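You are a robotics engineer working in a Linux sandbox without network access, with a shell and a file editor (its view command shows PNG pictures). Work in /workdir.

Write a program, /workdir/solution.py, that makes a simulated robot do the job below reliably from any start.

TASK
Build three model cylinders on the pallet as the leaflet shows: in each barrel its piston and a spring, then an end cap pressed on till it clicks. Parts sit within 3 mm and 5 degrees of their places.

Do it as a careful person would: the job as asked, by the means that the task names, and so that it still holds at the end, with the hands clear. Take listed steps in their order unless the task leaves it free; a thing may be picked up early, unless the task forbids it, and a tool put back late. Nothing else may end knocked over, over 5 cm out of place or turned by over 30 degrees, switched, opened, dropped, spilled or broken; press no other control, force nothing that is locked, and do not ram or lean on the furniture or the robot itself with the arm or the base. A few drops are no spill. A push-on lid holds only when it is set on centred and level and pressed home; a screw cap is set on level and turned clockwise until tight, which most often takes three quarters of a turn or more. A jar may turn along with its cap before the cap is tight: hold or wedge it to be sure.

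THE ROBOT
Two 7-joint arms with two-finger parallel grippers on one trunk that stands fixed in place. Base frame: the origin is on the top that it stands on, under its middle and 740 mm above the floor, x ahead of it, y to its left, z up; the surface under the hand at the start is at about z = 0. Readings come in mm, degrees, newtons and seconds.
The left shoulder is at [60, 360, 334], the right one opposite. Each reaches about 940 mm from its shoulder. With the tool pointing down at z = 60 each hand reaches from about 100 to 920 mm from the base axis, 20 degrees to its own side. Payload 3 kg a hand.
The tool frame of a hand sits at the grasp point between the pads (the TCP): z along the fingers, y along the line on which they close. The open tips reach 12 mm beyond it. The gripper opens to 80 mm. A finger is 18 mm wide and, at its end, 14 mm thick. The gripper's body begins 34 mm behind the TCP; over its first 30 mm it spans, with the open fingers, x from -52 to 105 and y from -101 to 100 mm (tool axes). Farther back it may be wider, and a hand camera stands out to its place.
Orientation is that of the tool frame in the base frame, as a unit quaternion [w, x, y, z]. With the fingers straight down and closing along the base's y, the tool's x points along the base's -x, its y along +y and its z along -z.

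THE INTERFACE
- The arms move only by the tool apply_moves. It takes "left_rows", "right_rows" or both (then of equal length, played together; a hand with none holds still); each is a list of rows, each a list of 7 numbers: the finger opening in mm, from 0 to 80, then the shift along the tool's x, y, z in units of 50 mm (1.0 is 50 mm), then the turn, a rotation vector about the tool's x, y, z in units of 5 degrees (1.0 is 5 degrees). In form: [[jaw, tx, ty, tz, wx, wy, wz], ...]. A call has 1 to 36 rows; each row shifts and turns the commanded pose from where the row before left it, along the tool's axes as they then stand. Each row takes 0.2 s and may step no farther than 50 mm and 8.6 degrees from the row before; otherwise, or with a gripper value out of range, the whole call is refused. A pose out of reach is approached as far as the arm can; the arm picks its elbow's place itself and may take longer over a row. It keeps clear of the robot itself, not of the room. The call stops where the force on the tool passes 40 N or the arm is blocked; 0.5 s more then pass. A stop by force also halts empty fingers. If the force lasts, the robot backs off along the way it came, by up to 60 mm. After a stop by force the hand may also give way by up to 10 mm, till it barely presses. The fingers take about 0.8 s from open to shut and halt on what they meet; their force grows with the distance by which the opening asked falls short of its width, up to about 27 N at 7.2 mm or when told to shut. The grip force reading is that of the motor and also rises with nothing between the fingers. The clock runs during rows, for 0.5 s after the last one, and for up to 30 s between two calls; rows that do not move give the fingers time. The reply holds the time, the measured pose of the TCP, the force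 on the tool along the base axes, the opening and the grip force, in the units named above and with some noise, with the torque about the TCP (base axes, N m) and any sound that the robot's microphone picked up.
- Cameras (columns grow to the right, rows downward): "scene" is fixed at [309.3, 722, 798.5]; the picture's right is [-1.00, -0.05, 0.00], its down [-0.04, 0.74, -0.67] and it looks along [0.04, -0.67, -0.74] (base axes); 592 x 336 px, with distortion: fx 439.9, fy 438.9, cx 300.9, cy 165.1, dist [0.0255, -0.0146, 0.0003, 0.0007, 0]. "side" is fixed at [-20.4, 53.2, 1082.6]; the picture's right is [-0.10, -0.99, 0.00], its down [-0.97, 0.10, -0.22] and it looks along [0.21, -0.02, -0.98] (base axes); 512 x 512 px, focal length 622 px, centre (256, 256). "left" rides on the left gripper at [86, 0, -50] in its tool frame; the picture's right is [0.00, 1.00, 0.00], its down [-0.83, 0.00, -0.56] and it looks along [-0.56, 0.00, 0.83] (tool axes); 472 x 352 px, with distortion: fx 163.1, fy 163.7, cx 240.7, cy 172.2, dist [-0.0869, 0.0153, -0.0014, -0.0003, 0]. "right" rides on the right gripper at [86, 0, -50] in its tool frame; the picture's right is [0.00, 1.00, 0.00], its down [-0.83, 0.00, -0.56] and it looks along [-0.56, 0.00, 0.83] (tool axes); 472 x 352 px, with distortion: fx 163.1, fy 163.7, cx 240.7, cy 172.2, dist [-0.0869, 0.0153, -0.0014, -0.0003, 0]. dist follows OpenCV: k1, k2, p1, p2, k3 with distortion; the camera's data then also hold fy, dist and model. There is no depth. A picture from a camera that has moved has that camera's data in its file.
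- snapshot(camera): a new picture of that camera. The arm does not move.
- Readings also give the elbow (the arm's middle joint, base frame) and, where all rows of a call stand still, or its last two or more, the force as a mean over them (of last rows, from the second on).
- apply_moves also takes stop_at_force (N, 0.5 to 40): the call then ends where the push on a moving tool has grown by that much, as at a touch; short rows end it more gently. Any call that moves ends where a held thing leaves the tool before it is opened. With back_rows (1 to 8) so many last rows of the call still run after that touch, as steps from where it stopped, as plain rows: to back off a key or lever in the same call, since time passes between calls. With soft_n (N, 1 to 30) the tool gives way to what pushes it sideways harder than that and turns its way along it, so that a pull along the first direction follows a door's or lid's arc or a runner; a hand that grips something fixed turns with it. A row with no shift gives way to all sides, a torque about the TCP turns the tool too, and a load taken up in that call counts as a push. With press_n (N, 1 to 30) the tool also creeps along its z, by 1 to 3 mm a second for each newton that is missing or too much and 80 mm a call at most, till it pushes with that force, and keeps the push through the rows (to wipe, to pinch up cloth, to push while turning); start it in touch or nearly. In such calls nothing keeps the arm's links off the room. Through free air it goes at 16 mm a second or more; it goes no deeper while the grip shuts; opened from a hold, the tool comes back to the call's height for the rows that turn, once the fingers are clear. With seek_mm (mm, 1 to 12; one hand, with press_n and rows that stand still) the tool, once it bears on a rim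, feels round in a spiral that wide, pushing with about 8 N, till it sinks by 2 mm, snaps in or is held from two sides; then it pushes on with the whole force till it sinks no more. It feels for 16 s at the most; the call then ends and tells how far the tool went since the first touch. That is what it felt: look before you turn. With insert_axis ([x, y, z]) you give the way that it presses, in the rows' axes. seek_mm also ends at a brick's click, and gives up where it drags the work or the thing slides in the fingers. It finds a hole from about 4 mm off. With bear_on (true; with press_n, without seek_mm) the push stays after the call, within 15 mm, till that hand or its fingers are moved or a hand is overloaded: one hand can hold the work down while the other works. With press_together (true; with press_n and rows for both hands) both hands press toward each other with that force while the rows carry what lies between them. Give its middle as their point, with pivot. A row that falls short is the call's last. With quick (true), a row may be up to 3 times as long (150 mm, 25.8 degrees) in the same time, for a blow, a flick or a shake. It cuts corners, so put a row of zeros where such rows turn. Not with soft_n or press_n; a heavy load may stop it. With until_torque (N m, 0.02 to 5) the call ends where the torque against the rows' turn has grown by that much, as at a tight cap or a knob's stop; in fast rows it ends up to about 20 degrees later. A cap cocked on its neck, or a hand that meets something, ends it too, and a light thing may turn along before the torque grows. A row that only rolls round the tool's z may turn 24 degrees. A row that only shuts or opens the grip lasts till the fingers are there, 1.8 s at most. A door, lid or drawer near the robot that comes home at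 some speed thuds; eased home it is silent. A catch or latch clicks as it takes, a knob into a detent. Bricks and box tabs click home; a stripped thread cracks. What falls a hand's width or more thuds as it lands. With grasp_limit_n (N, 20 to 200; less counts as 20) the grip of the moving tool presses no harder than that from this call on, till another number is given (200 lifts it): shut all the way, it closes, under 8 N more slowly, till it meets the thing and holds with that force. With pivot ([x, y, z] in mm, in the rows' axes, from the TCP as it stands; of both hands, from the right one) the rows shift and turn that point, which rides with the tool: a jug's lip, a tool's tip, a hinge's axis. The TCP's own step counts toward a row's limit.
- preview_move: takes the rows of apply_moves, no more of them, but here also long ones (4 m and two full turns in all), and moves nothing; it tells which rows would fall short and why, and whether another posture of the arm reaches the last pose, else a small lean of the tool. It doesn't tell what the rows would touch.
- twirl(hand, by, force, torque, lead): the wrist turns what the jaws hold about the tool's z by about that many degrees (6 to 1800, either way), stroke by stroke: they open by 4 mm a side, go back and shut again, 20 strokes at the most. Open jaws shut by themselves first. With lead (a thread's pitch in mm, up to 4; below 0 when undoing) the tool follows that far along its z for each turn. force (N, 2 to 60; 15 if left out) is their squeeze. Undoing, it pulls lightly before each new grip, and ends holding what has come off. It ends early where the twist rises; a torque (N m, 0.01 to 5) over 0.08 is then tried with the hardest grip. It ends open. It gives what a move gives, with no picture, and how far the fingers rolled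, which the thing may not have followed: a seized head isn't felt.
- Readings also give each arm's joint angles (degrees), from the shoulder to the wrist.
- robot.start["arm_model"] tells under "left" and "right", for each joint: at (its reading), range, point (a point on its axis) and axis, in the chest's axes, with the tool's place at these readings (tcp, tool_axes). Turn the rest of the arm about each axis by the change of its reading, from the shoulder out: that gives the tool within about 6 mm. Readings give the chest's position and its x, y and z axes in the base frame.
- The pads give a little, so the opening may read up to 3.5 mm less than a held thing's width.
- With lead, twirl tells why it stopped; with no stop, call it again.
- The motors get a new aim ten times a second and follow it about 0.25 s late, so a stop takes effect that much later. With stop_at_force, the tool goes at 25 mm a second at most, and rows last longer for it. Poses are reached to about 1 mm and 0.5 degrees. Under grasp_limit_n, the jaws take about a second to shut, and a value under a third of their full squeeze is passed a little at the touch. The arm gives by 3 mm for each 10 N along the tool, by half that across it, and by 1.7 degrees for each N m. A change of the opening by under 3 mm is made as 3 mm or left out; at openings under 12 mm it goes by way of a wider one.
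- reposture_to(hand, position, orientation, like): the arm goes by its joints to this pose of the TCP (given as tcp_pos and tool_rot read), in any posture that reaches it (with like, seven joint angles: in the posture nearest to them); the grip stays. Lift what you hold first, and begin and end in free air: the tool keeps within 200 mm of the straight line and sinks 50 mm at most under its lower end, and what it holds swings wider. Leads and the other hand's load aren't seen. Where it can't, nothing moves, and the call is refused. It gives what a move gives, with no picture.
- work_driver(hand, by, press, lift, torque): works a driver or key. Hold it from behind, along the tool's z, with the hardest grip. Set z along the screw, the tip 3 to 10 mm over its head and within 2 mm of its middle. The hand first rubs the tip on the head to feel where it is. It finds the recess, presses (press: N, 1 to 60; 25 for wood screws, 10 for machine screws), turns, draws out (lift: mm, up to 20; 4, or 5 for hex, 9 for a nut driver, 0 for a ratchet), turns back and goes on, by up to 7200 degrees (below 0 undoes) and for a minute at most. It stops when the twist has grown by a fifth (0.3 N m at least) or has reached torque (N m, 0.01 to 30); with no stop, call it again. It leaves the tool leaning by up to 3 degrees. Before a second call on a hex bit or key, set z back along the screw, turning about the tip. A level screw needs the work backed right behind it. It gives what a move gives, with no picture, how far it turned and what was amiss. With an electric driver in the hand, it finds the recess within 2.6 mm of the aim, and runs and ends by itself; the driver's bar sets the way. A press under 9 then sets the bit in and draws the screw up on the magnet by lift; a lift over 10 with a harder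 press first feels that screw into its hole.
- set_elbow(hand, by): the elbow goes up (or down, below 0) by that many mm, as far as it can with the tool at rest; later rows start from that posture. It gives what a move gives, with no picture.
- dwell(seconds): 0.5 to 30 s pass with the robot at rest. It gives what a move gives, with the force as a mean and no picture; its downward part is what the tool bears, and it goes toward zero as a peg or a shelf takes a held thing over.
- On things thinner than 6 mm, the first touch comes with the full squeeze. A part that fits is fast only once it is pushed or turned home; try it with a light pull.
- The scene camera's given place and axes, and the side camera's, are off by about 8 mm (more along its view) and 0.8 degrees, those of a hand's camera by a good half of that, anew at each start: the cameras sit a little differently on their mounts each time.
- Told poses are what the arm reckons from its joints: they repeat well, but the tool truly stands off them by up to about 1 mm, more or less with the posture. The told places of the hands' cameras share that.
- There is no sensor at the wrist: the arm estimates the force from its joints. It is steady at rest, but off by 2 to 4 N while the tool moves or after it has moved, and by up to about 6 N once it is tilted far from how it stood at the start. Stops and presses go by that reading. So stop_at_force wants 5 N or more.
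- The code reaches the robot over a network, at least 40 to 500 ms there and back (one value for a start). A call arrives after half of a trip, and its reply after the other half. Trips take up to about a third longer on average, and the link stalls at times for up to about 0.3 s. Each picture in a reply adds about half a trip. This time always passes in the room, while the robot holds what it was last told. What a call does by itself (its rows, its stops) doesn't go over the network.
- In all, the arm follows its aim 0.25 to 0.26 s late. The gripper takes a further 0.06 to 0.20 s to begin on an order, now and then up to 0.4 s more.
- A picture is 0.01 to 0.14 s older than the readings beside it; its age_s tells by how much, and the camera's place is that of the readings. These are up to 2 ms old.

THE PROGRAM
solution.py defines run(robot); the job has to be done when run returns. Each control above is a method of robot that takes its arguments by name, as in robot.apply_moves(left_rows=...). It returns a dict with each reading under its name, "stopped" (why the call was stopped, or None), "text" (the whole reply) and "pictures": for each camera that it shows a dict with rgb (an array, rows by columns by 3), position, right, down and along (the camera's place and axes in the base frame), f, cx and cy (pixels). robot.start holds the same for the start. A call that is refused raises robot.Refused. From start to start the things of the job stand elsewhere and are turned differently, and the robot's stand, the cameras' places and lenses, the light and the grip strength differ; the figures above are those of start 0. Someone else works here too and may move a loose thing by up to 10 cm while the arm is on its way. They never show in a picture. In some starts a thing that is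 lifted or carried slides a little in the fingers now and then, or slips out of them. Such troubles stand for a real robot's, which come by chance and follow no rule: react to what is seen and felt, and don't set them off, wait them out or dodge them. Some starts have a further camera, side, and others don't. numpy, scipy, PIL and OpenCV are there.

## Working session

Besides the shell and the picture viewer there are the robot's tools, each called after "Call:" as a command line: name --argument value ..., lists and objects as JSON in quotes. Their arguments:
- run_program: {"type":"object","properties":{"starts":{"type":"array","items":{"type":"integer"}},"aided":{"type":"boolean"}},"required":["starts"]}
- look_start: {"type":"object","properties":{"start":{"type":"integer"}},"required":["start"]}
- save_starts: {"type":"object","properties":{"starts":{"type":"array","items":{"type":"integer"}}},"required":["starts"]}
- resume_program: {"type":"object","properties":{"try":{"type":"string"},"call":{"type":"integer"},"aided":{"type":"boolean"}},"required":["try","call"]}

Start 0 reads:
time: 0.0
left_tcp_pos: [570.0, 351.2, 302.4]
left_tool_rot: [0.0, 0.0, 1.0, 0.0]
left_force: [0.0, 0.0, 0.0]
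left_moment: [0.0, 0.0, 0.0]
left_grip_width: 79.9
left_gripper_force: 0.0
left_joint angles: [0.7, -4.5, 0.3, 128.5, 0.0, 56.0, 1.0]
left_elbow: [117.1, 359.0, 656.0]
right_tcp_pos: [517.4, -178.8, 363.5]
right_tool_rot: [0.0, 0.0, 1.0, 0.0]
right_force: [0.0, 0.0, 0.0]
right_moment: [0.0, 0.0, 0.0]
right_grip_width: 79.9
right_gripper_force: 0.0
right_joint angles: [15.9, -10.9, 5.4, 126.1, 1.1, 64.8, 20.7]
right_elbow: [78.0, -347.1, 659.9]
chest position: [0.1, 0.0, 333.9]
chest axes: [[1.0, 0.0, 0.0], [0.0, 1.0, 0.0], [0.0, 0.0, 1.0]]
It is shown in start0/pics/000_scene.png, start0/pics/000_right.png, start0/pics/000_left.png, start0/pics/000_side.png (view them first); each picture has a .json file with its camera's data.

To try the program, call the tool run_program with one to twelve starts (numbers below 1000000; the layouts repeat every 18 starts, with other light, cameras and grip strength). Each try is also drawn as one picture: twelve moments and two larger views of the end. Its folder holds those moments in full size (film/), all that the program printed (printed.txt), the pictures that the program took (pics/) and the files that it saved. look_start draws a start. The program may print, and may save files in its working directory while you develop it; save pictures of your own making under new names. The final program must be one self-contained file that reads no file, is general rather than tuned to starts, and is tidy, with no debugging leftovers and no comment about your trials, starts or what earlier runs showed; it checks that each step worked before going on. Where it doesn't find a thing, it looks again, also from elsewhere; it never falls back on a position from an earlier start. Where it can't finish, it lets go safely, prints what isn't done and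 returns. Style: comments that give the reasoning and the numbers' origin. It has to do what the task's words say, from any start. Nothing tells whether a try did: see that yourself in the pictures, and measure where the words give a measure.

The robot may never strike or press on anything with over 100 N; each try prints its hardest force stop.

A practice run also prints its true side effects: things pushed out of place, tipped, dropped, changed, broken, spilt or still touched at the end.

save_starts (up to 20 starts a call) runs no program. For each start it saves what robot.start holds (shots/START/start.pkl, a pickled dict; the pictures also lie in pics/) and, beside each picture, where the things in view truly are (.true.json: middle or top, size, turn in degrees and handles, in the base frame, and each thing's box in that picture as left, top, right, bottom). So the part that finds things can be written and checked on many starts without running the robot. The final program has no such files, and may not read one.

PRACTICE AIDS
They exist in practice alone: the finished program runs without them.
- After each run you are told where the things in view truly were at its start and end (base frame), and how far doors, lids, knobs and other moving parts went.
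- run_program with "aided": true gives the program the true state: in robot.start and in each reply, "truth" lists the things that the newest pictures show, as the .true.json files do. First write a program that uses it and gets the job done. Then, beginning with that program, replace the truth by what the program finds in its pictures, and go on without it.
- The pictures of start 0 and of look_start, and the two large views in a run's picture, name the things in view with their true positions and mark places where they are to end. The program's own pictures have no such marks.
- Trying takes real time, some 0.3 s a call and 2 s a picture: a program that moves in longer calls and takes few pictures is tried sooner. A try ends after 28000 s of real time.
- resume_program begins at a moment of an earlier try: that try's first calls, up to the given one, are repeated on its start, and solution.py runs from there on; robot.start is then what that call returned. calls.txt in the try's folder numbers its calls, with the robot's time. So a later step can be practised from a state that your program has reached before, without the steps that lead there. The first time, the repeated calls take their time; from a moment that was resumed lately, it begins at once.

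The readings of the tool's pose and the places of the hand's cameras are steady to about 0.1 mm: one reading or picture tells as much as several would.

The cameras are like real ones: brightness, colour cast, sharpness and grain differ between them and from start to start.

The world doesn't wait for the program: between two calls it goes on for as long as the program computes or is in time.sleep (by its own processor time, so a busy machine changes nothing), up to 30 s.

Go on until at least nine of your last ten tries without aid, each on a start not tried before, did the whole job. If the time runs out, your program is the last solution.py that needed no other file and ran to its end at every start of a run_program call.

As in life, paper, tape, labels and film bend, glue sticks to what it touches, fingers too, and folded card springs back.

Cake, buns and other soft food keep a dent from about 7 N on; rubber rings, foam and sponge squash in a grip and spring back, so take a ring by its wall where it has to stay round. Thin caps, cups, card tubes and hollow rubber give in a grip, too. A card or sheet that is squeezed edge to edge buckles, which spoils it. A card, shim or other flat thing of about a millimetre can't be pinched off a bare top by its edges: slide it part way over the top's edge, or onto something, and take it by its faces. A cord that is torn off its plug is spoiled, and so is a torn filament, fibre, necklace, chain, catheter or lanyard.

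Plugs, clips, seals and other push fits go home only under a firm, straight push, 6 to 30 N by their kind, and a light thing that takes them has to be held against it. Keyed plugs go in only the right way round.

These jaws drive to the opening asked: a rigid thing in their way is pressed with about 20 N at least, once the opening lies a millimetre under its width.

```bash
cd /workdir; ls -laR . | head -50; cat start0/pics/*.json; nproc; free -g; python3 -c "import cv2, scipy, numpy; print(cv2.__version__, scipy.__version__, numpy.__version__)"
```

```text
.:
total 16
drwxr-xr-x  4 agent agent 4096 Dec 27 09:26 .
drwxr-xr-x 22 root  root  4096 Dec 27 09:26 ..
drwxr-xr-x  2 agent agent 4096 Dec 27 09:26 pics
drwxr-xr-x  3 agent agent 4096 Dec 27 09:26 start0

./pics:
total 8
drwxr-xr-x 2 agent agent 4096 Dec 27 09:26 .
drwxr-xr-x 4 agent agent 4096 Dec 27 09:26 ..

./start0:
total 12
drwxr-xr-x 3 agent agent 4096 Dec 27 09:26 .
drwxr-xr-x 4 agent agent 4096 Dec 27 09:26 ..
drwxr-xr-x 2 agent agent 4096 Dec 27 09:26 pics

./start0/pics:
total 1136
drwxr-xr-x 2 agent agent   4096 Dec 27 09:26 .
drwxr-xr-x 3 agent agent   4096 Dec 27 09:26 ..
-rw-r--r-- 1 agent agent    272 Jan  1  1970 000_left.json
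-rw-r--r-- 1 agent agent 213727 Jan  1  1970 000_left.png
-rw-r--r-- 1 agent agent    275 Jan  1  1970 000_right.json
-rw-r--r-- 1 agent agent 264555 Jan  1  1970 000_right.png
-rw-r--r-- 1 agent agent    274 Jan  1  1970 000_scene.json
-rw-r--r-- 1 agent agent 307164 Jan  1  1970 000_scene.png
-rw-r--r-- 1 agent agent    193 Jan  1  1970 000_side.json
-rw-r--r-- 1 agent agent 347495 Jan  1  1970 000_side.png
{"position": [484.0, 351.5, 352.0], "right": [-0.0001, 1.0, -0.0004], "down": [0.8271, 0.0003, 0.562], "along": [0.562, -0.0003, -0.8271], "f": 163.1, "cx": 240.7, "cy": 172.2, "fy": 163.7, "dist": [-0.0869, 0.0153, -0.0014, -0.0003, 0], "model": "radial", "age_s": 0.027}{"position": [431.1, -179.2, 414.8], "right": [-0.0005, 1.0, -0.0007], "down": [0.8272, 0.0008, 0.5618], "along": [0.5618, -0.0003, -0.8273], "f": 163.1, "cx": 240.7, "cy": 172.2, "fy": 163.7, "dist": [-0.0869, 0.0153, -0.0014, -0.0003, 0], "model": "radial", "age_s": 0.025}{"position": [309.3, 722.0, 798.5], "right": [-0.9985, -0.0544, 0.0], "down": [-0.0402, 0.7385, -0.6731], "along": [0.0366, -0.6721, -0.7395], "f": 439.9, "cx": 300.9, "cy": 165.1, "fy": 438.9, "dist": [0.0255, -0.0146, 0.0003, 0.0007, 0], "model": "radial", "age_s": 0.081}{"position": [-20.4, 53.2, 1082.6], "right": [-0.1023, -0.9948, 0.0], "down": [-0.9715, 0.0999, -0.2152], "along": [0.214, -0.022, -0.9766], "f": 622.4, "cx": 256.0, "cy": 256.0, "age_s": 0.07}2
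               total        used        free      shared  buff/cache   available
Mem:               3           0           3           0           0           3
Swap:              0           0           0
4.12.0 1.16.1 2.3.5
```

View /workdir/start0/pics/000_scene.png

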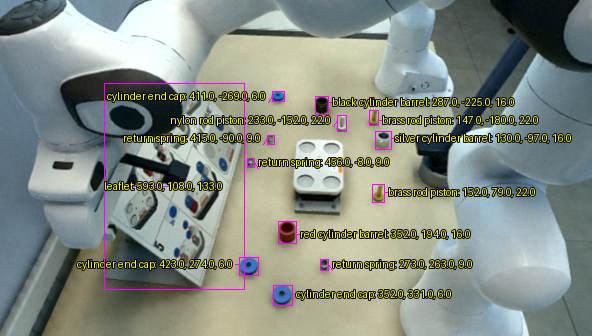

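View /workdir/start0/pics/000_side.png

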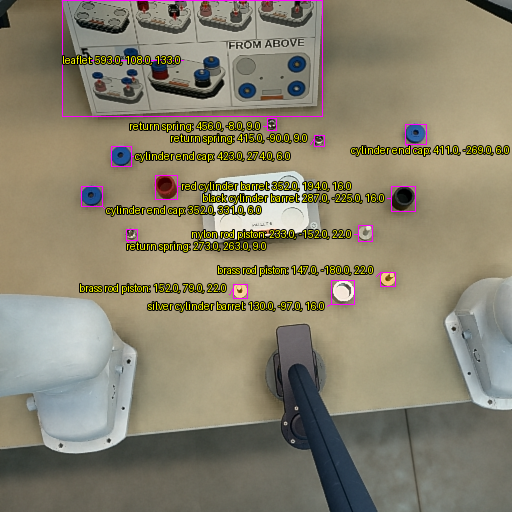

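View /workdir/start0/pics/000_left.png

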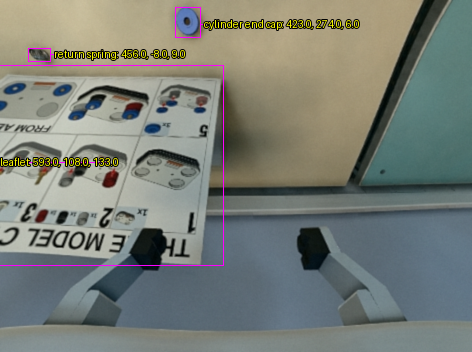

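View /workdir/start0/pics/000_right.png

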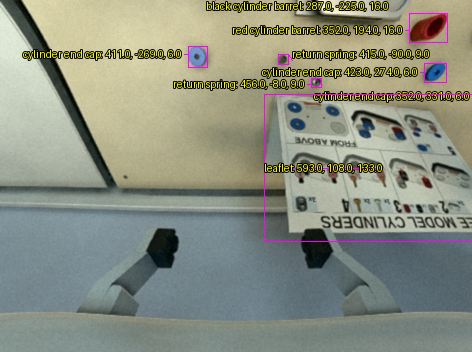

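Call:
save_starts --starts '[0,1,2,3,4,5,6,7,8,9,10,11,12,13,14,15,16,17]'

```text
shots/0: start.pkl, pics/000_scene.true.json, pics/000_right.true.json, pics/000_left.true.json, pics/000_side.true.json
shots/1: start.pkl, pics/000_scene.true.json, pics/000_right.true.json, pics/000_left.true.json, pics/000_side.true.json
shots/2: start.pkl, pics/000_scene.true.json, pics/000_right.true.json, pics/000_left.true.json, pics/000_side.true.json
shots/3: start.pkl, pics/000_scene.true.json, pics/000_right.true.json, pics/000_left.true.json, pics/000_side.true.json
shots/4: start.pkl, pics/000_scene.true.json, pics/000_right.true.json, pics/000_left.true.json, pics/000_side.true.json
shots/5: start.pkl, pics/000_scene.true.json, pics/000_right.true.json, pics/000_left.true.json, pics/000_side.true.json
shots/6: start.pkl, pics/000_scene.true.json, pics/000_right.true.json, pics/000_left.true.json, pics/000_side.true.json
shots/7: start.pkl, pics/000_scene.true.json, pics/000_right.true.json, pics/000_left.true.json, pics/000_side.true.json
shots/8: start.pkl, pics/000_scene.true.json, pics/000_right.true.json, pics/000_left.true.json, pics/000_side.true.json
shots/9: start.pkl, pics/000_scene.true.json, pics/000_right.true.json, pics/000_left.true.json, pics/000_side.true.json
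shots/10: start.pkl, pics/000_scene.true.json, pics/000_right.true.json, pics/000_left.true.json, pics/000_side.true.json
shots/11: start.pkl, pics/000_scene.true.json, pics/000_right.true.json, pics/000_left.true.json, pics/000_side.true.json
shots/12: start.pkl, pics/000_scene.true.json, pics/000_right.true.json, pics/000_left.true.json, pics/000_side.true.json
shots/13: start.pkl, pics/000_scene.true.json, pics/000_right.true.json, pics/000_left.true.json, pics/000_side.true.json
shots/14: start.pkl, pics/000_scene.true.json, pics/000_right.true.json, pics/000_left.true.json, pics/000_side.true.json
shots/15: start.pkl, pics/000_scene.true.json, pics/000_right.true.json, pics/000_left.true.json, pics/000_side.true.json
shots/16: start.pkl, pics/000_scene.true.json, pics/000_right.true.json, pics/000_left.true.json, pics/000_side.true.json
shots/17: start.pkl, pics/000_scene.true.json, pics/000_right.true.json, pics/000_left.true.json, pics/000_side.true.json
```

Call:
look_start --start 1

```text
time: 0.0
left_tcp_pos: [487.4, 291.2, 354.0]
left_tool_rot: [0.0, 0.003, 1.0, 0.001]
left_force: [0.0, 0.0, 0.0]
left_moment: [0.0, 0.0, 0.0]
left_grip_width: 80.0
left_gripper_force: 0.1
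left_joint angles: [5.5, -20.9, 3.4, 137.4, 1.2, 63.5, 7.8]
left_elbow: [24.1, 358.9, 658.9]
right_tcp_pos: [638.5, -122.3, 355.6]
right_tool_rot: [0.0, 0.0, 1.0, 0.0]
right_force: [0.0, 0.0, 0.0]
right_moment: [0.0, 0.0, 0.0]
right_grip_width: 80.0
right_gripper_force: 0.1
right_joint angles: [18.1, 12.6, 4.6, 98.6, -1.1, 68.8, 23.0]
right_elbow: [199.9, -307.1, 624.1]
chest position: [0.1, 0.0, 334.0]
chest axes: [[1.0, 0.0, 0.0], [0.0, 1.0, 0.0], [0.0, 0.0, 1.0]]
pictures: runs/002_start1/pics/000_scene.png, runs/002_start1/pics/000_right.png, runs/002_start1/pics/000_left.png, runs/002_start1/pics/000_side.png
```

```bash
cd /workdir; ls shots/0 shots/0/pics; cat shots/0/pics/000_scene.true.json; echo; python3 -c "
import pickle
d=pickle.load(open('shots/0/start.pkl','rb'))
for k,v in d.items():
    if k=='pictures':
        for c,p in v.items(): print(c,{a:(b.shape if hasattr(b,'shape') and b.ndim>1 else b) for a,b in p.items()})
    else: print(k,repr(v))
"
```

```text
shots/0:
pics
start.pkl

shots/0/pics:
000_left.json
000_left.png
000_left.true.json
000_right.json
000_right.png
000_right.true.json
000_scene.json
000_scene.png
000_scene.true.json
000_side.json
000_side.png
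000_side.true.json
{"time_s": 0.0, "things": [{"name": "red cylinder barrel", "centre": [352.0, 194.0, 16.0], "size": [36.0, 36.0, 32.0], "yaw": -28.0, "tilt": 0, "foot_top_z": [0.0, 32.0], "box": [278, 221, 296, 243]}, {"name": "brass rod piston", "centre": [152.0, 79.0, 22.0], "size": [25.0, 25.0, 44.0], "yaw": -88.0, "tilt": 0, "foot_top_z": [0.0, 44.0], "box": [372, 184, 384, 202]}, {"name": "return spring", "centre": [456.0, -8.0, 9.0], "size": [17.0, 17.0, 17.0], "yaw": -105.0, "tilt": 0, "foot_top_z": [0.0, 17.0], "box": [247, 158, 254, 167]}, {"name": "black cylinder barrel", "centre": [287.0, -225.0, 16.0], "size": [36.0, 36.0, 32.0], "yaw": 101.0, "tilt": 0, "foot_top_z": [0.0, 32.0], "box": [315, 96, 328, 114]}, {"name": "nylon rod piston", "centre": [233.0, -152.0, 22.0], "size": [25.0, 25.0, 44.0], "yaw": 80.0, "tilt": 0, "foot_top_z": [0.0, 44.0], "box": [337, 115, 346, 131]}, {"name": "return spring", "centre": [273.0, 263.0, 9.0], "size": [17.0, 17.0, 17.0], "yaw": 6.0, "tilt": 0, "foot_top_z": [0.0, 17.0], "box": [320, 259, 328, 270]}, {"name": "silver cylinder barrel", "centre": [130.0, -97.0, 16.0], "size": [36.0, 36.0, 32.0], "yaw": 4.0, "tilt": 0, "foot_top_z": [0.0, 32.0], "box": [375, 131, 391, 149]}, {"name": "brass rod piston", "centre": [147.0, -180.0, 22.0], "size": [25.0, 25.0, 44.0], "yaw": 136.0, "tilt": 0, "foot_top_z": [0.0, 44.0], "box": [369, 110, 378, 125]}, {"name": "return spring", "centre": [415.0, -90.0, 9.0], "size": [17.0, 17.0, 17.0], "yaw": -43.0, "tilt": 0, "foot_top_z": [0.0, 17.0], "box": [267, 135, 274, 144]}, {"name": "cylinder end cap", "centre": [423.0, 274.0, 6.0], "size": [36.0, 36.0, 12.0], "yaw": -162.0, "tilt": 0, "foot_top_z": [0.0, 12.0], "box": [239, 257, 258, 275]}, {"name": "cylinder end cap", "centre": [352.0,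 331.0, 6.0], "size": [36.0, 36.0, 12.0], "yaw": 85.0, "tilt": 0, "foot_top_z": [0.0, 12.0], "box": [273, 285, 292, 305]}, {"name": "cylinder end cap", "centre": [411.0, -269.0, 6.0], "size": [36.0, 36.0, 12.0], "yaw": -165.0, "tilt": 0, "foot_top_z": [0.0, 12.0], "box": [272, 91, 284, 101]}, {"name": "leaflet", "centre": [593.0, 108.0, 133.0], "size": [420.0, 193.0, 265.0], "yaw": -93.0, "tilt": 0, "foot_top_z": [0.0, 265.0], "box": [104, 83, 244, 289]}]}
stopped None
text 'time: 0.0\nleft_tcp_pos: [570.0, 351.2, 302.4]\nleft_tool_rot: [0.0, 0.0, 1.0, 0.0]\nleft_force: [0.0, 0.0, 0.0]\nleft_moment: [0.0, 0.0, 0.0]\nleft_grip_width: 79.9\nleft_gripper_force: 0.0\nleft_joint angles: [0.7, -4.5, 0.3, 128.5, 0.0, 56.0, 1.0]\nleft_elbow: [117.1, 359.0, 656.0]\nright_tcp_pos: [517.4, -178.8, 363.5]\nright_tool_rot: [0.0, 0.0, 1.0, 0.0]\nright_force: [0.0, 0.0, 0.0]\nright_moment: [0.0, 0.0, 0.0]\nright_grip_width: 79.9\nright_gripper_force: 0.0\nright_joint angles: [15.9, -10.9, 5.4, 126.1, 1.1, 64.8, 20.7]\nright_elbow: [78.0, -347.1, 659.9]\nchest position: [0.1, 0.0, 333.9]\nchest axes: [[1.0, 0.0, 0.0], [0.0, 1.0, 0.0], [0.0, 0.0, 1.0]]'
time 0.0
left_tcp_pos [570.0, 351.2, 302.4]
left_tool_rot [0.0, 0.0, 1.0, 0.0]
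left_force [0.0, 0.0, 0.0]
left_moment [0.0, 0.0, 0.0]
left_grip_width 79.9
left_gripper_force 0.0
left_joint angles [0.7, -4.5, 0.3, 128.5, 0.0, 56.0, 1.0]
left_elbow [117.1, 359.0, 656.0]
right_tcp_pos [517.4, -178.8, 363.5]
right_tool_rot [0.0, 0.0, 1.0, 0.0]
right_force [0.0, 0.0, 0.0]
right_moment [0.0, 0.0, 0.0]
right_grip_width 79.9
right_gripper_force 0.0
right_joint angles [15.9, -10.9, 5.4, 126.1, 1.1, 64.8, 20.7]
right_elbow [78.0, -347.1, 659.9]
chest position [0.1, 0.0, 333.9]
chest axes [[1.0, 0.0, 0.0], [0.0, 1.0, 0.0], [0.0, 0.0, 1.0]]
scene {'position': array([309.3, 722. , 798.5]), 'right': array([-0.9985, -0.0544,  0.    ]), 'down': array([-0.0402,  0.7385, -0.6731]), 'along': array([ 0.0366, -0.6721, -0.7395]), 'f': 439.9, 'cx': 300.9, 'cy': 165.1, 'fy': 438.9, 'dist': array([ 0.0255, -0.0146,  0.0003,  0.0007,  0.    ]), 'model': 'radial', 'age_s': 0.081, 'rgb': (336, 592, 3)}
right {'position': array([ 431.1, -179.2,  414.8]), 'right': array([-5.e-04,  1.e+00, -7.e-04]), 'down': array([8.272e-01, 8.000e-04, 5.618e-01]), 'along': array([ 5.618e-01, -3.000e-04, -8.273e-01]), 'f': 163.1, 'cx': 240.7, 'cy': 172.2, 'fy': 163.7, 'dist': array([-0.0869,  0.0153, -0.0014, -0.0003,  0.    ]), 'model': 'radial', 'age_s': 0.025, 'rgb': (352, 472, 3)}
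left {'position': array([484. , 351.5, 352. ]), 'right': array([-1.e-04,  1.e+00, -4.e-04]), 'down': array([8.271e-01, 3.000e-04, 5.620e-01]), 'along': array([ 5.620e-01, -3.000e-04, -8.271e-01]), 'f': 163.1, 'cx': 240.7, 'cy': 172.2, 'fy': 163.7, 'dist': array([-0.0869,  0.0153, -0.0014, -0.0003,  0.    ]), 'model': 'radial', 'age_s': 0.027, 'rgb': (352, 472, 3)}
side {'position': array([ -20.4,   53.2, 1082.6]), 'right': array([-0.1023, -0.9948,  0.    ]), 'down': array([-0.9715,  0.0999, -0.2152]), 'along': array([ 0.214 , -0.022 , -0.9766]), 'f': 622.4, 'cx': 256.0, 'cy': 256.0, 'age_s': 0.07, 'rgb': (512, 512, 3)}
arm_model {'left': {'at': [0.71, -4.49, 0.27, 128.48, 0.02, 56.0, 0.95], 'range': [[-164.0, 164.0], [-99.0, 99.0], [-164.0, 164.0], [6.0, 174.0], [-164.0, 164.0], [-33.0, 179.0], [-209.0, 119.0]], 'point': [[60.0, 360.0, 0.0], [60.0, 360.0, 0.0], [35.3, 360.3, 315.1], [117.5, 358.9, 321.5], [481.9, 352.7, 175.2], [481.9, 352.7, 175.2], [569.9, 351.2, 68.2]], 'axis': [[0.0, 0.0, -1.0], [0.0124, 0.9999, 0.0], [0.0783, -0.001, -0.9969], [0.0171, 0.9999, 0.0004], [-0.829, 0.014, 0.5591], [0.0169, 0.9999, 0.0001], [0.0, -0.0001, 1.0]], 'slides': [False, False, False, False, False, False, False], 'tcp': [569.9, 351.2, -31.8], 'tool_axes': [[-1.0, 0.0003, 0.0], [0.0003, 1.0, 0.0001], [0.0, 0.0001, -1.0]]}, 'right': {'at': [15.9, -10.87, 5.41, 126.09, 1.12, 64.75, 20.73], 'range': [[-164.0, 164.0], [-99.0, 99.0], [-164.0, 164.0], [6.0, 174.0], [-164.0, 164.0], [-33.0, 179.0], [-209.0, 119.0]], 'point': [[60.0, -360.0, 0.0], [60.0, -360.0, 0.0], [2.7, -376.3, 310.4], [78.1, -346.7, 325.9], [435.2, -209.8, 236.6], [435.2, -209.8, 236.6], [517.5, -178.7, 129.5]], 'axis': [[0.0, 0.0, 1.0], [-0.274, 0.9617, 0.0], [-0.1814, -0.0517, 0.982], [-0.3618, 0.9321, -0.0178], [0.8458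, 0.3202, -0.4268], [-0.3541, 0.9352, -0.0001], [-0.0002, -0.0002, -1.0]], 'slides': [False, False, False, False, False, False, False], 'tcp': [517.5, -178.7, 29.5], 'tool_axes': [[-1.0, -0.0001, 0.0002], [-0.0001, 1.0, -0.0002], [-0.0002, -0.0002, -1.0]]}}
```

```bash
cd /workdir; python3 -c "
import json,glob
for s in range(18):
    print('---',s)
    seen={}
    for c in ['scene','side','left','right']:
        d=json.load(open(f'shots/{s}/pics/000_{c}.true.json'))
        print(c, type(d), len(d))
" | head -30; which gcc g++ cc; python3 -m pip list 2>/dev/null
```

```text
--- 0
scene <class 'dict'> 2
side <class 'dict'> 2
left <class 'dict'> 2
right <class 'dict'> 2
--- 1
scene <class 'dict'> 2
side <class 'dict'> 2
left <class 'dict'> 2
right <class 'dict'> 2
--- 2
scene <class 'dict'> 2
side <class 'dict'> 2
left <class 'dict'> 2
right <class 'dict'> 2
--- 3
scene <class 'dict'> 2
side <class 'dict'> 2
left <class 'dict'> 2
right <class 'dict'> 2
--- 4
scene <class 'dict'> 2
side <class 'dict'> 2
left <class 'dict'> 2
right <class 'dict'> 2
--- 5
scene <class 'dict'> 2
side <class 'dict'> 2
left <class 'dict'> 2
right <class 'dict'> 2which: no gcc in (/usr/local/sbin:/usr/local/bin:/usr/sbin:/usr/bin:/sbin:/bin)
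which: no g++ in (/usr/local/sbin:/usr/local/bin:/usr/sbin:/usr/bin:/sbin:/bin)
which: no cc in (/usr/local/sbin:/usr/local/bin:/usr/sbin:/usr/bin:/sbin:/bin)
```

```bash
cd /workdir; mkdir -p dev view; cat > dev/common.py <<'E'
import json,pickle,numpy as np,cv2
def truth(s):
    out={}
    for c in ['scene','side','left','right']:
        try: d=json.load(open(f'/workdir/shots/{s}/pics/000_{c}.true.json'))
        except FileNotFoundError: continue
        for t in d['things']:
            k=(t['name'],tuple(t['centre']))
            out.setdefault(k,dict(t,cams=[]))['cams'].append(c)
    return list(out.values())
def start(s): return pickle.load(open(f'/workdir/shots/{s}/start.pkl','rb'))
def save(name,rgb): cv2.imwrite(name,np.ascontiguousarray(rgb[...,::-1]))
def up(im,k): return cv2.resize(im,None,fx=k,fy=k,interpolation=cv2.INTER_CUBIC)
E
cd dev; python3 -c "
from common import *
for s in range(18):
    d=start(s)
    print('---',s,d['left_tcp_pos'],d['right_tcp_pos'],d['chest position'],{c:(np.round(p['position']).tolist(),p['rgb'].shape[:2],p['f']) for c,p in d['pictures'].items()})
    for t in sorted(truth(s),key=lambda t:t['name']): print('   ',t['name'],t['centre'],t['size'],t['yaw'],t['tilt'],''.join(c[:2] for c in t['cams']))
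" > ../view/truth.txt; head -75 ../view/truth.txt; grep -e --- ../view/truth.txt; grep leaflet ../view/truth.txt; python3 -c "
import pkgutil; print([m.name for m in pkgutil.iter_modules() if 'site-packages' in str(getattr(m.module_finder,'path',''))])"
```

```text
--- 0 [570.0, 351.2, 302.4] [517.4, -178.8, 363.5] [0.1, 0.0, 333.9] {'scene': ([309.0, 722.0, 798.0], (336, 592), 439.9), 'right': ([431.0, -179.0, 415.0], (352, 472), 163.1), 'left': ([484.0, 352.0, 352.0], (352, 472), 163.1), 'side': ([-20.0, 53.0, 1083.0], (512, 512), 622.4)}
    black cylinder barrel [287.0, -225.0, 16.0] [36.0, 36.0, 32.0] 101.0 0 scsileri
    brass rod piston [152.0, 79.0, 22.0] [25.0, 25.0, 44.0] -88.0 0 scsileri
    brass rod piston [147.0, -180.0, 22.0] [25.0, 25.0, 44.0] 136.0 0 scsileri
    cylinder end cap [423.0, 274.0, 6.0] [36.0, 36.0, 12.0] -162.0 0 scsileri
    cylinder end cap [352.0, 331.0, 6.0] [36.0, 36.0, 12.0] 85.0 0 scsileri
    cylinder end cap [411.0, -269.0, 6.0] [36.0, 36.0, 12.0] -165.0 0 scsileri
    leaflet [593.0, 108.0, 133.0] [420.0, 193.0, 265.0] -93.0 0 scsileri
    nylon rod piston [233.0, -152.0, 22.0] [25.0, 25.0, 44.0] 80.0 0 scsileri
    red cylinder barrel [352.0, 194.0, 16.0] [36.0, 36.0, 32.0] -28.0 0 scsileri
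    return spring [456.0, -8.0, 9.0] [17.0, 17.0, 17.0] -105.0 0 scsileri
    return spring [273.0, 263.0, 9.0] [17.0, 17.0, 17.0] 6.0 0 scsileri
    return spring [415.0, -90.0, 9.0] [17.0, 17.0, 17.0] -43.0 0 scsileri
    silver cylinder barrel [130.0, -97.0, 16.0] [36.0, 36.0, 32.0] 4.0 0 scsileri
--- 1 [487.4, 291.2, 354.0] [638.5, -122.3, 355.6] [0.1, 0.0, 334.0] {'scene': ([284.0, -92.0, 1103.0], (336, 592), 439.3), 'right': ([552.0, -123.0, 407.0], (352, 472), 163.1), 'left': ([401.0, 292.0, 404.0], (352, 472), 163.1), 'side': ([-434.0, -488.0, 423.0], (512, 512), 638.2)}
    black cylinder barrel [90.0, -179.0, 16.0] [36.0, 36.0, 32.0] -128.0 0 scsileri
    brass rod piston [140.0, 212.0, 22.0] [25.0, 25.0, 44.0] 147.0 0 scsileri
    brass rod piston [342.0, -117.0, 22.0] [25.0, 25.0, 44.0] 173.0 0 scsileri
    cylinder end cap [377.0, 153.0, 6.0] [36.0, 36.0, 12.0] 65.0 0 scsileri
    cylinder end cap [295.0, 438.0, 6.0] [36.0, 36.0, 12.0] -4.0 0 scsileri
    cylinder end cap [104.0, -48.0, 6.0] [36.0, 36.0, 12.0] 171.0 0 scsileri
    leaflet [560.0, 45.0, 133.0] [420.0, 193.0, 265.0] -92.0 0 scsileri
    nylon rod piston [163.0, -48.0, 22.0] [25.0, 25.0, 44.0] -31.0 0 scsileri
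    red cylinder barrel [267.0, 322.0, 16.0] [36.0, 36.0, 32.0] 79.0 0 scsileri
    return spring [373.0, 343.0, 9.0] [17.0, 17.0, 17.0] -103.0 0 scsileri
    return spring [276.0, 505.0, 9.0] [17.0, 17.0, 17.0] -55.0 0 scsileri
    return spring [172.0, -269.0, 9.0] [17.0, 17.0, 17.0] -148.0 0 scsileri
    silver cylinder barrel [148.0, -111.0, 16.0] [36.0, 36.0, 32.0] 3.0 0 scsileri
--- 2 [599.1, 200.4, 328.5] [621.1, -265.3, 273.5] [0.2, 0.0, 334.2] {'scene': ([418.0, 834.0, 697.0], (336, 592), 408.8), 'right': ([535.0, -266.0, 325.0], (352, 472), 163.1), 'left': ([513.0, 201.0, 378.0], (352, 472), 163.1), 'side': ([4.0, -71.0, 1083.0], (512, 512), 531.6)}
    black cylinder barrel [321.0, -223.0, 16.0] [36.0, 36.0, 32.0] -10.0 0 scsileri
    brass rod piston [365.0, 263.0, 22.0] [25.0, 25.0, 44.0] 39.0 0 scsileri
    brass rod piston [381.0, -122.0, 22.0] [25.0, 25.0, 44.0] -153.0 0 scsileri
    cylinder end cap [140.0, 196.0, 6.0] [36.0, 36.0, 12.0] 149.0 0 scsileri
    cylinder end cap [174.0, 377.0, 6.0] [36.0, 36.0, 12.0] 77.0 0 scsileri
    cylinder end cap [271.0, -126.0, 6.0] [36.0, 36.0, 12.0] -140.0 0 scsileri
    leaflet [602.0, 85.0, 133.0] [420.0, 193.0, 265.0] -102.0 0 scsileri
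    nylon rod piston [143.0, -246.0, 22.0] [25.0, 25.0, 44.0] -101.0 0 scsileri
    red cylinder barrel [423.0, 101.0, 16.0] [36.0, 36.0, 32.0] 68.0 0 scsileri
    return spring [286.0, 177.0, 9.0] [17.0, 17.0, 17.0] 81.0 0 scsileri
    return spring [234.0, 295.0, 9.0] [17.0, 17.0, 17.0] -6.0 0 scsileri
    return spring [468.0, -186.0, 9.0] [17.0, 17.0, 17.0] -54.0 0 scsileri
    silver cylinder barrel [254.0, -251.0, 16.0] [36.0, 36.0, 32.0] 66.0 0 scsileri
--- 3 [514.5, 221.1, 273.4] [603.5, -196.8, 349.6] [0.1, 0.1, 333.9] {'scene': ([395.0, -570.0, 775.0], (336, 592), 374.4), 'right': ([517.0, -196.0, 401.0], (352, 472), 163.1), 'left': ([428.0, 220.0, 324.0], (352, 472), 163.1), 'side': ([-5.0, 807.0, 353.0], (512, 512), 703.4)}
    black cylinder barrel [395.0, -85.0, 16.0] [36.0, 36.0, 32.0] 126.0 0 scsileri
    brass rod piston [417.0, -13.0, 22.0] [25.0, 25.0, 44.0] -179.0 0 scsileri
    brass rod piston [300.0, -140.0, 22.0] [25.0, 25.0, 44.0] -51.0 0 scsileri
    build pallet [290.0, 30.0, 30.0] [162.0, 110.0, 47.0] -90.0 0 scsileri
    cylinder end cap [422.0, 203.0, 6.0] [36.0, 36.0, 12.0] -79.0 0 scsileri
    cylinder end cap [463.0, 352.0, 6.0] [36.0, 36.0, 12.0] -74.0 0 scsileri
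    cylinder end cap [362.0, -274.0, 6.0] [36.0, 36.0, 12.0] -72.0 0 scsileri
    leaflet [598.0, 93.0, 133.0] [420.0, 193.0, 265.0] -85.0 0 scsileri
    nylon rod piston [94.0, 50.0, 22.0] [25.0, 25.0, 44.0] 42.0 0 scsileri
    red cylinder barrel [303.0, 184.0, 16.0] [36.0, 36.0, 32.0] 4.0 0 scsileri
    return spring [303.0, 312.0, 9.0] [17.0, 17.0, 17.0] -119.0 0 scsileri
    return spring [295.0, 263.0, 9.0] [17.0, 17.0, 17.0] 49.0 0 scsileri
    return spring [500.0, -227.0, 9.0] [17.0, 17.0, 17.0] -124.0 0 scsileri
    silver cylinder barrel [269.0, -202.0, 16.0] [36.0, 36.0, 32.0] 134.0 0 scsileri
--- 4 [517.9, 199.8, 301.9] [572.9, -302.9, 305.1] [0.0, -0.1, 334.0] {'scene': ([176.0, 814.0, 794.0], (336, 592), 326.7), 'right': ([487.0, -303.0, 356.0], (352, 472), 163.1), 'left': ([432.0, 200.0, 352.0], (352, 472), 163.1), 'side': ([26.0, -103.0, 1072.0], (512, 512), 505.5)}
    black cylinder barrel [365.0, -239.0, 16.0] [36.0, 36.0, 32.0] 98.0 0 scsileri
    brass rod piston [414.0, 223.0, 22.0] [25.0, 25.0, 44.0] -113.0 0 scsileri
    brass rod piston [313.0, -190.0, 22.0] [25.0, 25.0, 44.0] 6.0 0 scsileri
    build pallet [290.0, 30.0, 30.0] [162.0, 110.0, 47.0] -90.0 0 scsileri
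    cylinder end cap [404.0, 111.0, 6.0] [36.0, 36.0, 12.0] 25.0 0 scsileri
    cylinder end cap [249.0, 478.0, 6.0] [36.0, 36.0, 12.0] -117.0 0 scsileri
    cylinder end cap [412.0, -34.0, 6.0] [36.0, 36.0, 12.0] -112.0 0 scsileri
    leaflet [573.0, 51.0, 133.0] [420.0, 193.0, 265.0] -92.0 0 scsileri
    nylon rod piston [198.0, -257.0, 22.0] [25.0, 25.0, 44.0] -67.0 0 scsileri
    red cylinder barrel [268.0, 186.0, 16.0] [36.0, 36.0, 32.0] -2.0 0 scsileri
    return spring [211.0, 151.0, 9.0] [17.0, 17.0, 17.0] -17.0 0 scsileri
    return spring [208.0, 318.0, 9.0] [17.0, 17.0, 17.0] -68.0 0 scsileri
    return spring [369.0, -146.0, 9.0] [17.0, 17.0, 17.0] 89.0 0 scsileri
    silver cylinder barrel [436.0, -274.0, 16.0] [36.0, 36.0, 32.0] 70.0 0 scsileri
--- 5 [496.1, 203.7, 358.8] [506.9, -172.5, 313.9] [-0.1, -0.2, 334.0] {'scene': ([252.0, -648.0, 742.0], (336, 592), 397.6), 'right': ([420.0, -172.0, 365.0], (352, 472), 163.1), 'left': ([410.0, 203.0, 409.0], (352, 472), 163.1), 'side': ([-42.0, 61.0, 1062.0], (512, 512), 591.8)}
    black cylinder barrel [464.0, -262.0, 16.0] [36.0, 36.0, 32.0] 6.0 0 scsileri
    brass rod piston [77.0, 58.0, 22.0] [25.0, 25.0, 44.0] -12.0 0 scsileri
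--- 0 [570.0, 351.2, 302.4] [517.4, -178.8, 363.5] [0.1, 0.0, 333.9] {'scene': ([309.0, 722.0, 798.0], (336, 592), 439.9), 'right': ([431.0, -179.0, 415.0], (352, 472), 163.1), 'left': ([484.0, 352.0, 352.0], (352, 472), 163.1), 'side': ([-20.0, 53.0, 1083.0], (512, 512), 622.4)}
--- 1 [487.4, 291.2, 354.0] [638.5, -122.3, 355.6] [0.1, 0.0, 334.0] {'scene': ([284.0, -92.0, 1103.0], (336, 592), 439.3), 'right': ([552.0, -123.0, 407.0], (352, 472), 163.1), 'left': ([401.0, 292.0, 404.0], (352, 472), 163.1), 'side': ([-434.0, -488.0, 423.0], (512, 512), 638.2)}
--- 2 [599.1, 200.4, 328.5] [621.1, -265.3, 273.5] [0.2, 0.0, 334.2] {'scene': ([418.0, 834.0, 697.0], (336, 592), 408.8), 'right': ([535.0, -266.0, 325.0], (352, 472), 163.1), 'left': ([513.0, 201.0, 378.0], (352, 472), 163.1), 'side': ([4.0, -71.0, 1083.0], (512, 512), 531.6)}
--- 3 [514.5, 221.1, 273.4] [603.5, -196.8, 349.6] [0.1, 0.1, 333.9] {'scene': ([395.0, -570.0, 775.0], (336, 592), 374.4), 'right': ([517.0, -196.0, 401.0], (352, 472), 163.1), 'left': ([428.0, 220.0, 324.0], (352, 472), 163.1), 'side': ([-5.0, 807.0, 353.0], (512, 512), 703.4)}
--- 4 [517.9, 199.8, 301.9] [572.9, -302.9, 305.1] [0.0, -0.1, 334.0] {'scene': ([176.0, 814.0, 794.0], (336, 592), 326.7), 'right': ([487.0, -303.0, 356.0], (352, 472), 163.1), 'left': ([432.0, 200.0, 352.0], (352, 472), 163.1), 'side': ([26.0, -103.0, 1072.0], (512, 512), 505.5)}
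--- 5 [496.1, 203.7, 358.8] [506.9, -172.5, 313.9] [-0.1, -0.2, 334.0] {'scene': ([252.0, -648.0, 742.0], (336, 592), 397.6), 'right': ([420.0, -172.0, 365.0], (352, 472), 163.1), 'left': ([410.0, 203.0, 409.0], (352, 472), 163.1), 'side': ([-42.0, 61.0, 1062.0], (512, 512), 591.8)}
--- 6 [526.2, 350.0, 361.5] [585.6, -176.9, 360.3] [0.0, -0.2, 334.0] {'scene': ([389.0, -670.0, 733.0], (336, 592), 436.7), 'right': ([500.0, -177.0, 412.0], (352, 472), 163.1), 'left': ([440.0, 350.0, 412.0], (352, 472), 163.1), 'side': ([-83.0, -41.0, 1048.0], (512, 512), 465.2)}
--- 7 [579.4, 278.0, 322.2] [625.1, -134.6, 292.3] [0.1, 0.1, 334.0] {'scene': ([483.0, 749.0, 697.0], (336, 592), 378.4), 'right': ([538.0, -135.0, 344.0], (352, 472), 163.1), 'left': ([493.0, 278.0, 372.0], (352, 472), 163.1), 'side': ([283.0, -855.0, 557.0], (512, 512), 564.0)}
--- 8 [513.0, 293.0, 365.7] [540.0, -148.9, 271.9] [-0.1, 0.0, 333.9] {'scene': ([187.0, 832.0, 648.0], (336, 592), 349.7), 'right': ([454.0, -148.0, 323.0], (352, 472), 163.1), 'left': ([427.0, 292.0, 416.0], (352, 472), 163.1), 'side': ([123.0, -846.0, 382.0], (512, 512), 665.0)}
--- 9 [537.4, 403.2, 260.6] [659.1, -153.0, 355.2] [0.2, -0.0, 334.0] {'scene': ([-103.0, -218.0, 910.0], (336, 592), 316.7), 'right': ([573.0, -153.0, 406.0], (352, 472), 163.1), 'left': ([452.0, 403.0, 311.0], (352, 472), 163.1), 'side': ([177.0, 972.0, 428.0], (512, 512), 642.9)}
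--- 10 [638.2, 173.0, 315.1] [457.0, -323.9, 319.1] [0.0, -0.0, 334.0] {'scene': ([666.0, -716.0, 1146.0], (336, 592), 456.1), 'right': ([371.0, -324.0, 370.0], (352, 472), 163.1), 'left': ([552.0, 173.0, 365.0], (352, 472), 163.1), 'side': ([-54.0, 91.0, 1021.0], (512, 512), 482.6)}
--- 11 [411.7, 452.8, 362.4] [477.0, 87.2, 274.8] [0.1, -0.0, 334.2] {'scene': ([472.0, -858.0, 852.0], (336, 592), 456.1), 'right': ([391.0, 87.0, 326.0], (352, 472), 163.1), 'left': ([325.0, 453.0, 413.0], (352, 472), 163.1), 'side': ([158.0, 1025.0, 395.0], (512, 512), 629.9)}
--- 12 [495.6, 240.9, 356.7] [636.2, -261.8, 292.3] [-0.1, 0.3, 333.9] {'scene': ([309.0, -676.0, 777.0], (336, 592), 413.7), 'right': ([550.0, -262.0, 343.0], (352, 472), 163.1), 'left': ([409.0, 241.0, 407.0], (352, 472), 163.1), 'side': ([102.0, 878.0, 431.0], (512, 512), 462.2)}
--- 13 [651.8, 128.8, 299.4] [483.9, -347.4, 278.6] [-0.1, -0.1, 334.0] {'scene': ([305.0, 680.0, 695.0], (336, 592), 326.7), 'right': ([398.0, -348.0, 330.0], (352, 472), 163.1), 'left': ([566.0, 129.0, 350.0], (352, 472), 163.1), 'side': ([44.0, 17.0, 1039.0], (512, 512), 569.2)}
--- 14 [451.9, 291.2, 323.5] [628.6, -203.6, 300.5] [0.0, 0.0, 334.0] {'scene': ([352.0, 854.0, 695.0], (336, 592), 421.2), 'right': ([543.0, -204.0, 352.0], (352, 472), 163.1), 'left': ([365.0, 292.0, 374.0], (352, 472), 163.1), 'side': ([6.0, 72.0, 1104.0], (512, 512), 498.1)}
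--- 15 [672.3, 147.0, 347.1] [488.6, -279.7, 341.3] [-0.1, -0.2, 333.9] {'scene': ([134.0, 772.0, 663.0], (336, 592), 313.1), 'right': ([403.0, -280.0, 392.0], (352, 472), 163.1), 'left': ([586.0, 147.0, 397.0], (352, 472), 163.1), 'side': ([-29.0, -146.0, 1057.0], (512, 512), 415.2)}
--- 16 [609.2, 170.9, 336.8] [469.5, -234.4, 311.1] [0.1, -0.1, 333.9] {'scene': ([401.0, 765.0, 1121.0], (336, 592), 456.1), 'right': ([383.0, -235.0, 362.0], (352, 472), 163.1), 'left': ([524.0, 171.0, 387.0], (352, 472), 163.1), 'side': ([-87.0, -56.0, 998.0], (512, 512), 554.6)}
--- 17 [487.8, 462.0, 281.7] [628.0, -1.8, 330.4] [0.0, -0.1, 334.0] {'scene': ([178.0, -549.0, 629.0], (336, 592), 448.5), 'right': ([542.0, -1.0, 381.0], (352, 472), 163.1), 'left': ([401.0, 462.0, 332.0], (352, 472), 163.1), 'side': ([25.0, 982.0, 370.0], (512, 512), 608.9)}
    leaflet [593.0, 108.0, 133.0] [420.0, 193.0, 265.0] -93.0 0 scsileri
    leaflet [560.0, 45.0, 133.0] [420.0, 193.0, 265.0] -92.0 0 scsileri
    leaflet [602.0, 85.0, 133.0] [420.0, 193.0, 265.0] -102.0 0 scsileri
    leaflet [598.0, 93.0, 133.0] [420.0, 193.0, 265.0] -85.0 0 scsileri
    leaflet [573.0, 51.0, 133.0] [420.0, 193.0, 265.0] -92.0 0 scsileri
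    leaflet [550.0, 11.0, 133.0] [420.0, 193.0, 265.0] -90.0 0 scsileri
    leaflet [542.0, 34.0, 133.0] [420.0, 193.0, 265.0] -82.0 0 scsileri
    leaflet [606.0, -29.0, 133.0] [420.0, 193.0, 265.0] -75.0 0 scsileri
    leaflet [593.0, -20.0, 133.0] [420.0, 193.0, 265.0] -105.0 0 scsileri
    leaflet [585.0, 120.0, 133.0] [420.0, 193.0, 265.0] -98.0 0 scsileri
    leaflet [580.0, 5.0, 133.0] [420.0, 193.0, 265.0] -86.0 0 scsileri
    leaflet [589.0, 89.0, 133.0] [420.0, 193.0, 265.0] -96.0 0 scsileri
    leaflet [580.0, 40.0, 133.0] [420.0, 193.0, 265.0] -96.0 0 scsileri
    leaflet [576.0, -82.0, 133.0] [420.0, 193.0, 265.0] -88.0 0 scsileri
    leaflet [576.0, 203.0, 133.0] [420.0, 193.0, 265.0] -86.0 0 scsileri
    leaflet [588.0, -62.0, 133.0] [420.0, 193.0, 265.0] -86.0 0 scsileri
    leaflet [553.0, -150.0, 133.0] [420.0, 193.0, 265.0] -91.0 0 scsileri
    leaflet [589.0, 160.0, 133.0] [420.0, 193.0, 265.0] -89.0 0 scsileri
['OpenGL', 'PIL', 'absl', 'etils', 'fsspec', 'glfw', 'importlib_resources', 'mujoco', 'numpy', 'scipy', 'typing_extensions', 'zipp']
```

```bash
cd /workdir/dev; python3 -c "
from common import *
for c,n in [('scene',3),('side',3)]:
  for b in range(0,18,9):
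    ims=[start(s)['pictures'][c]['rgb'] for s in range(b,b+9)]
    H=max(i.shape[0] for i in ims);W=max(i.shape[1] for i in ims)
    ims=[cv2.copyMakeBorder(i,0,H-i.shape[0],0,W-i.shape[1],0) for i in ims]
    save(f'../view/{c}_{b}.png',np.vstack([np.hstack(ims[r*3:r*3+3]) for r in range(3)]))
d=start(0)['pictures']
save('../view/a.png',up(d['side']['rgb'][:320,40:460],4))
save('../view/b.png',up(d['left']['rgb'],3))
"
```

```text
(no output)
```

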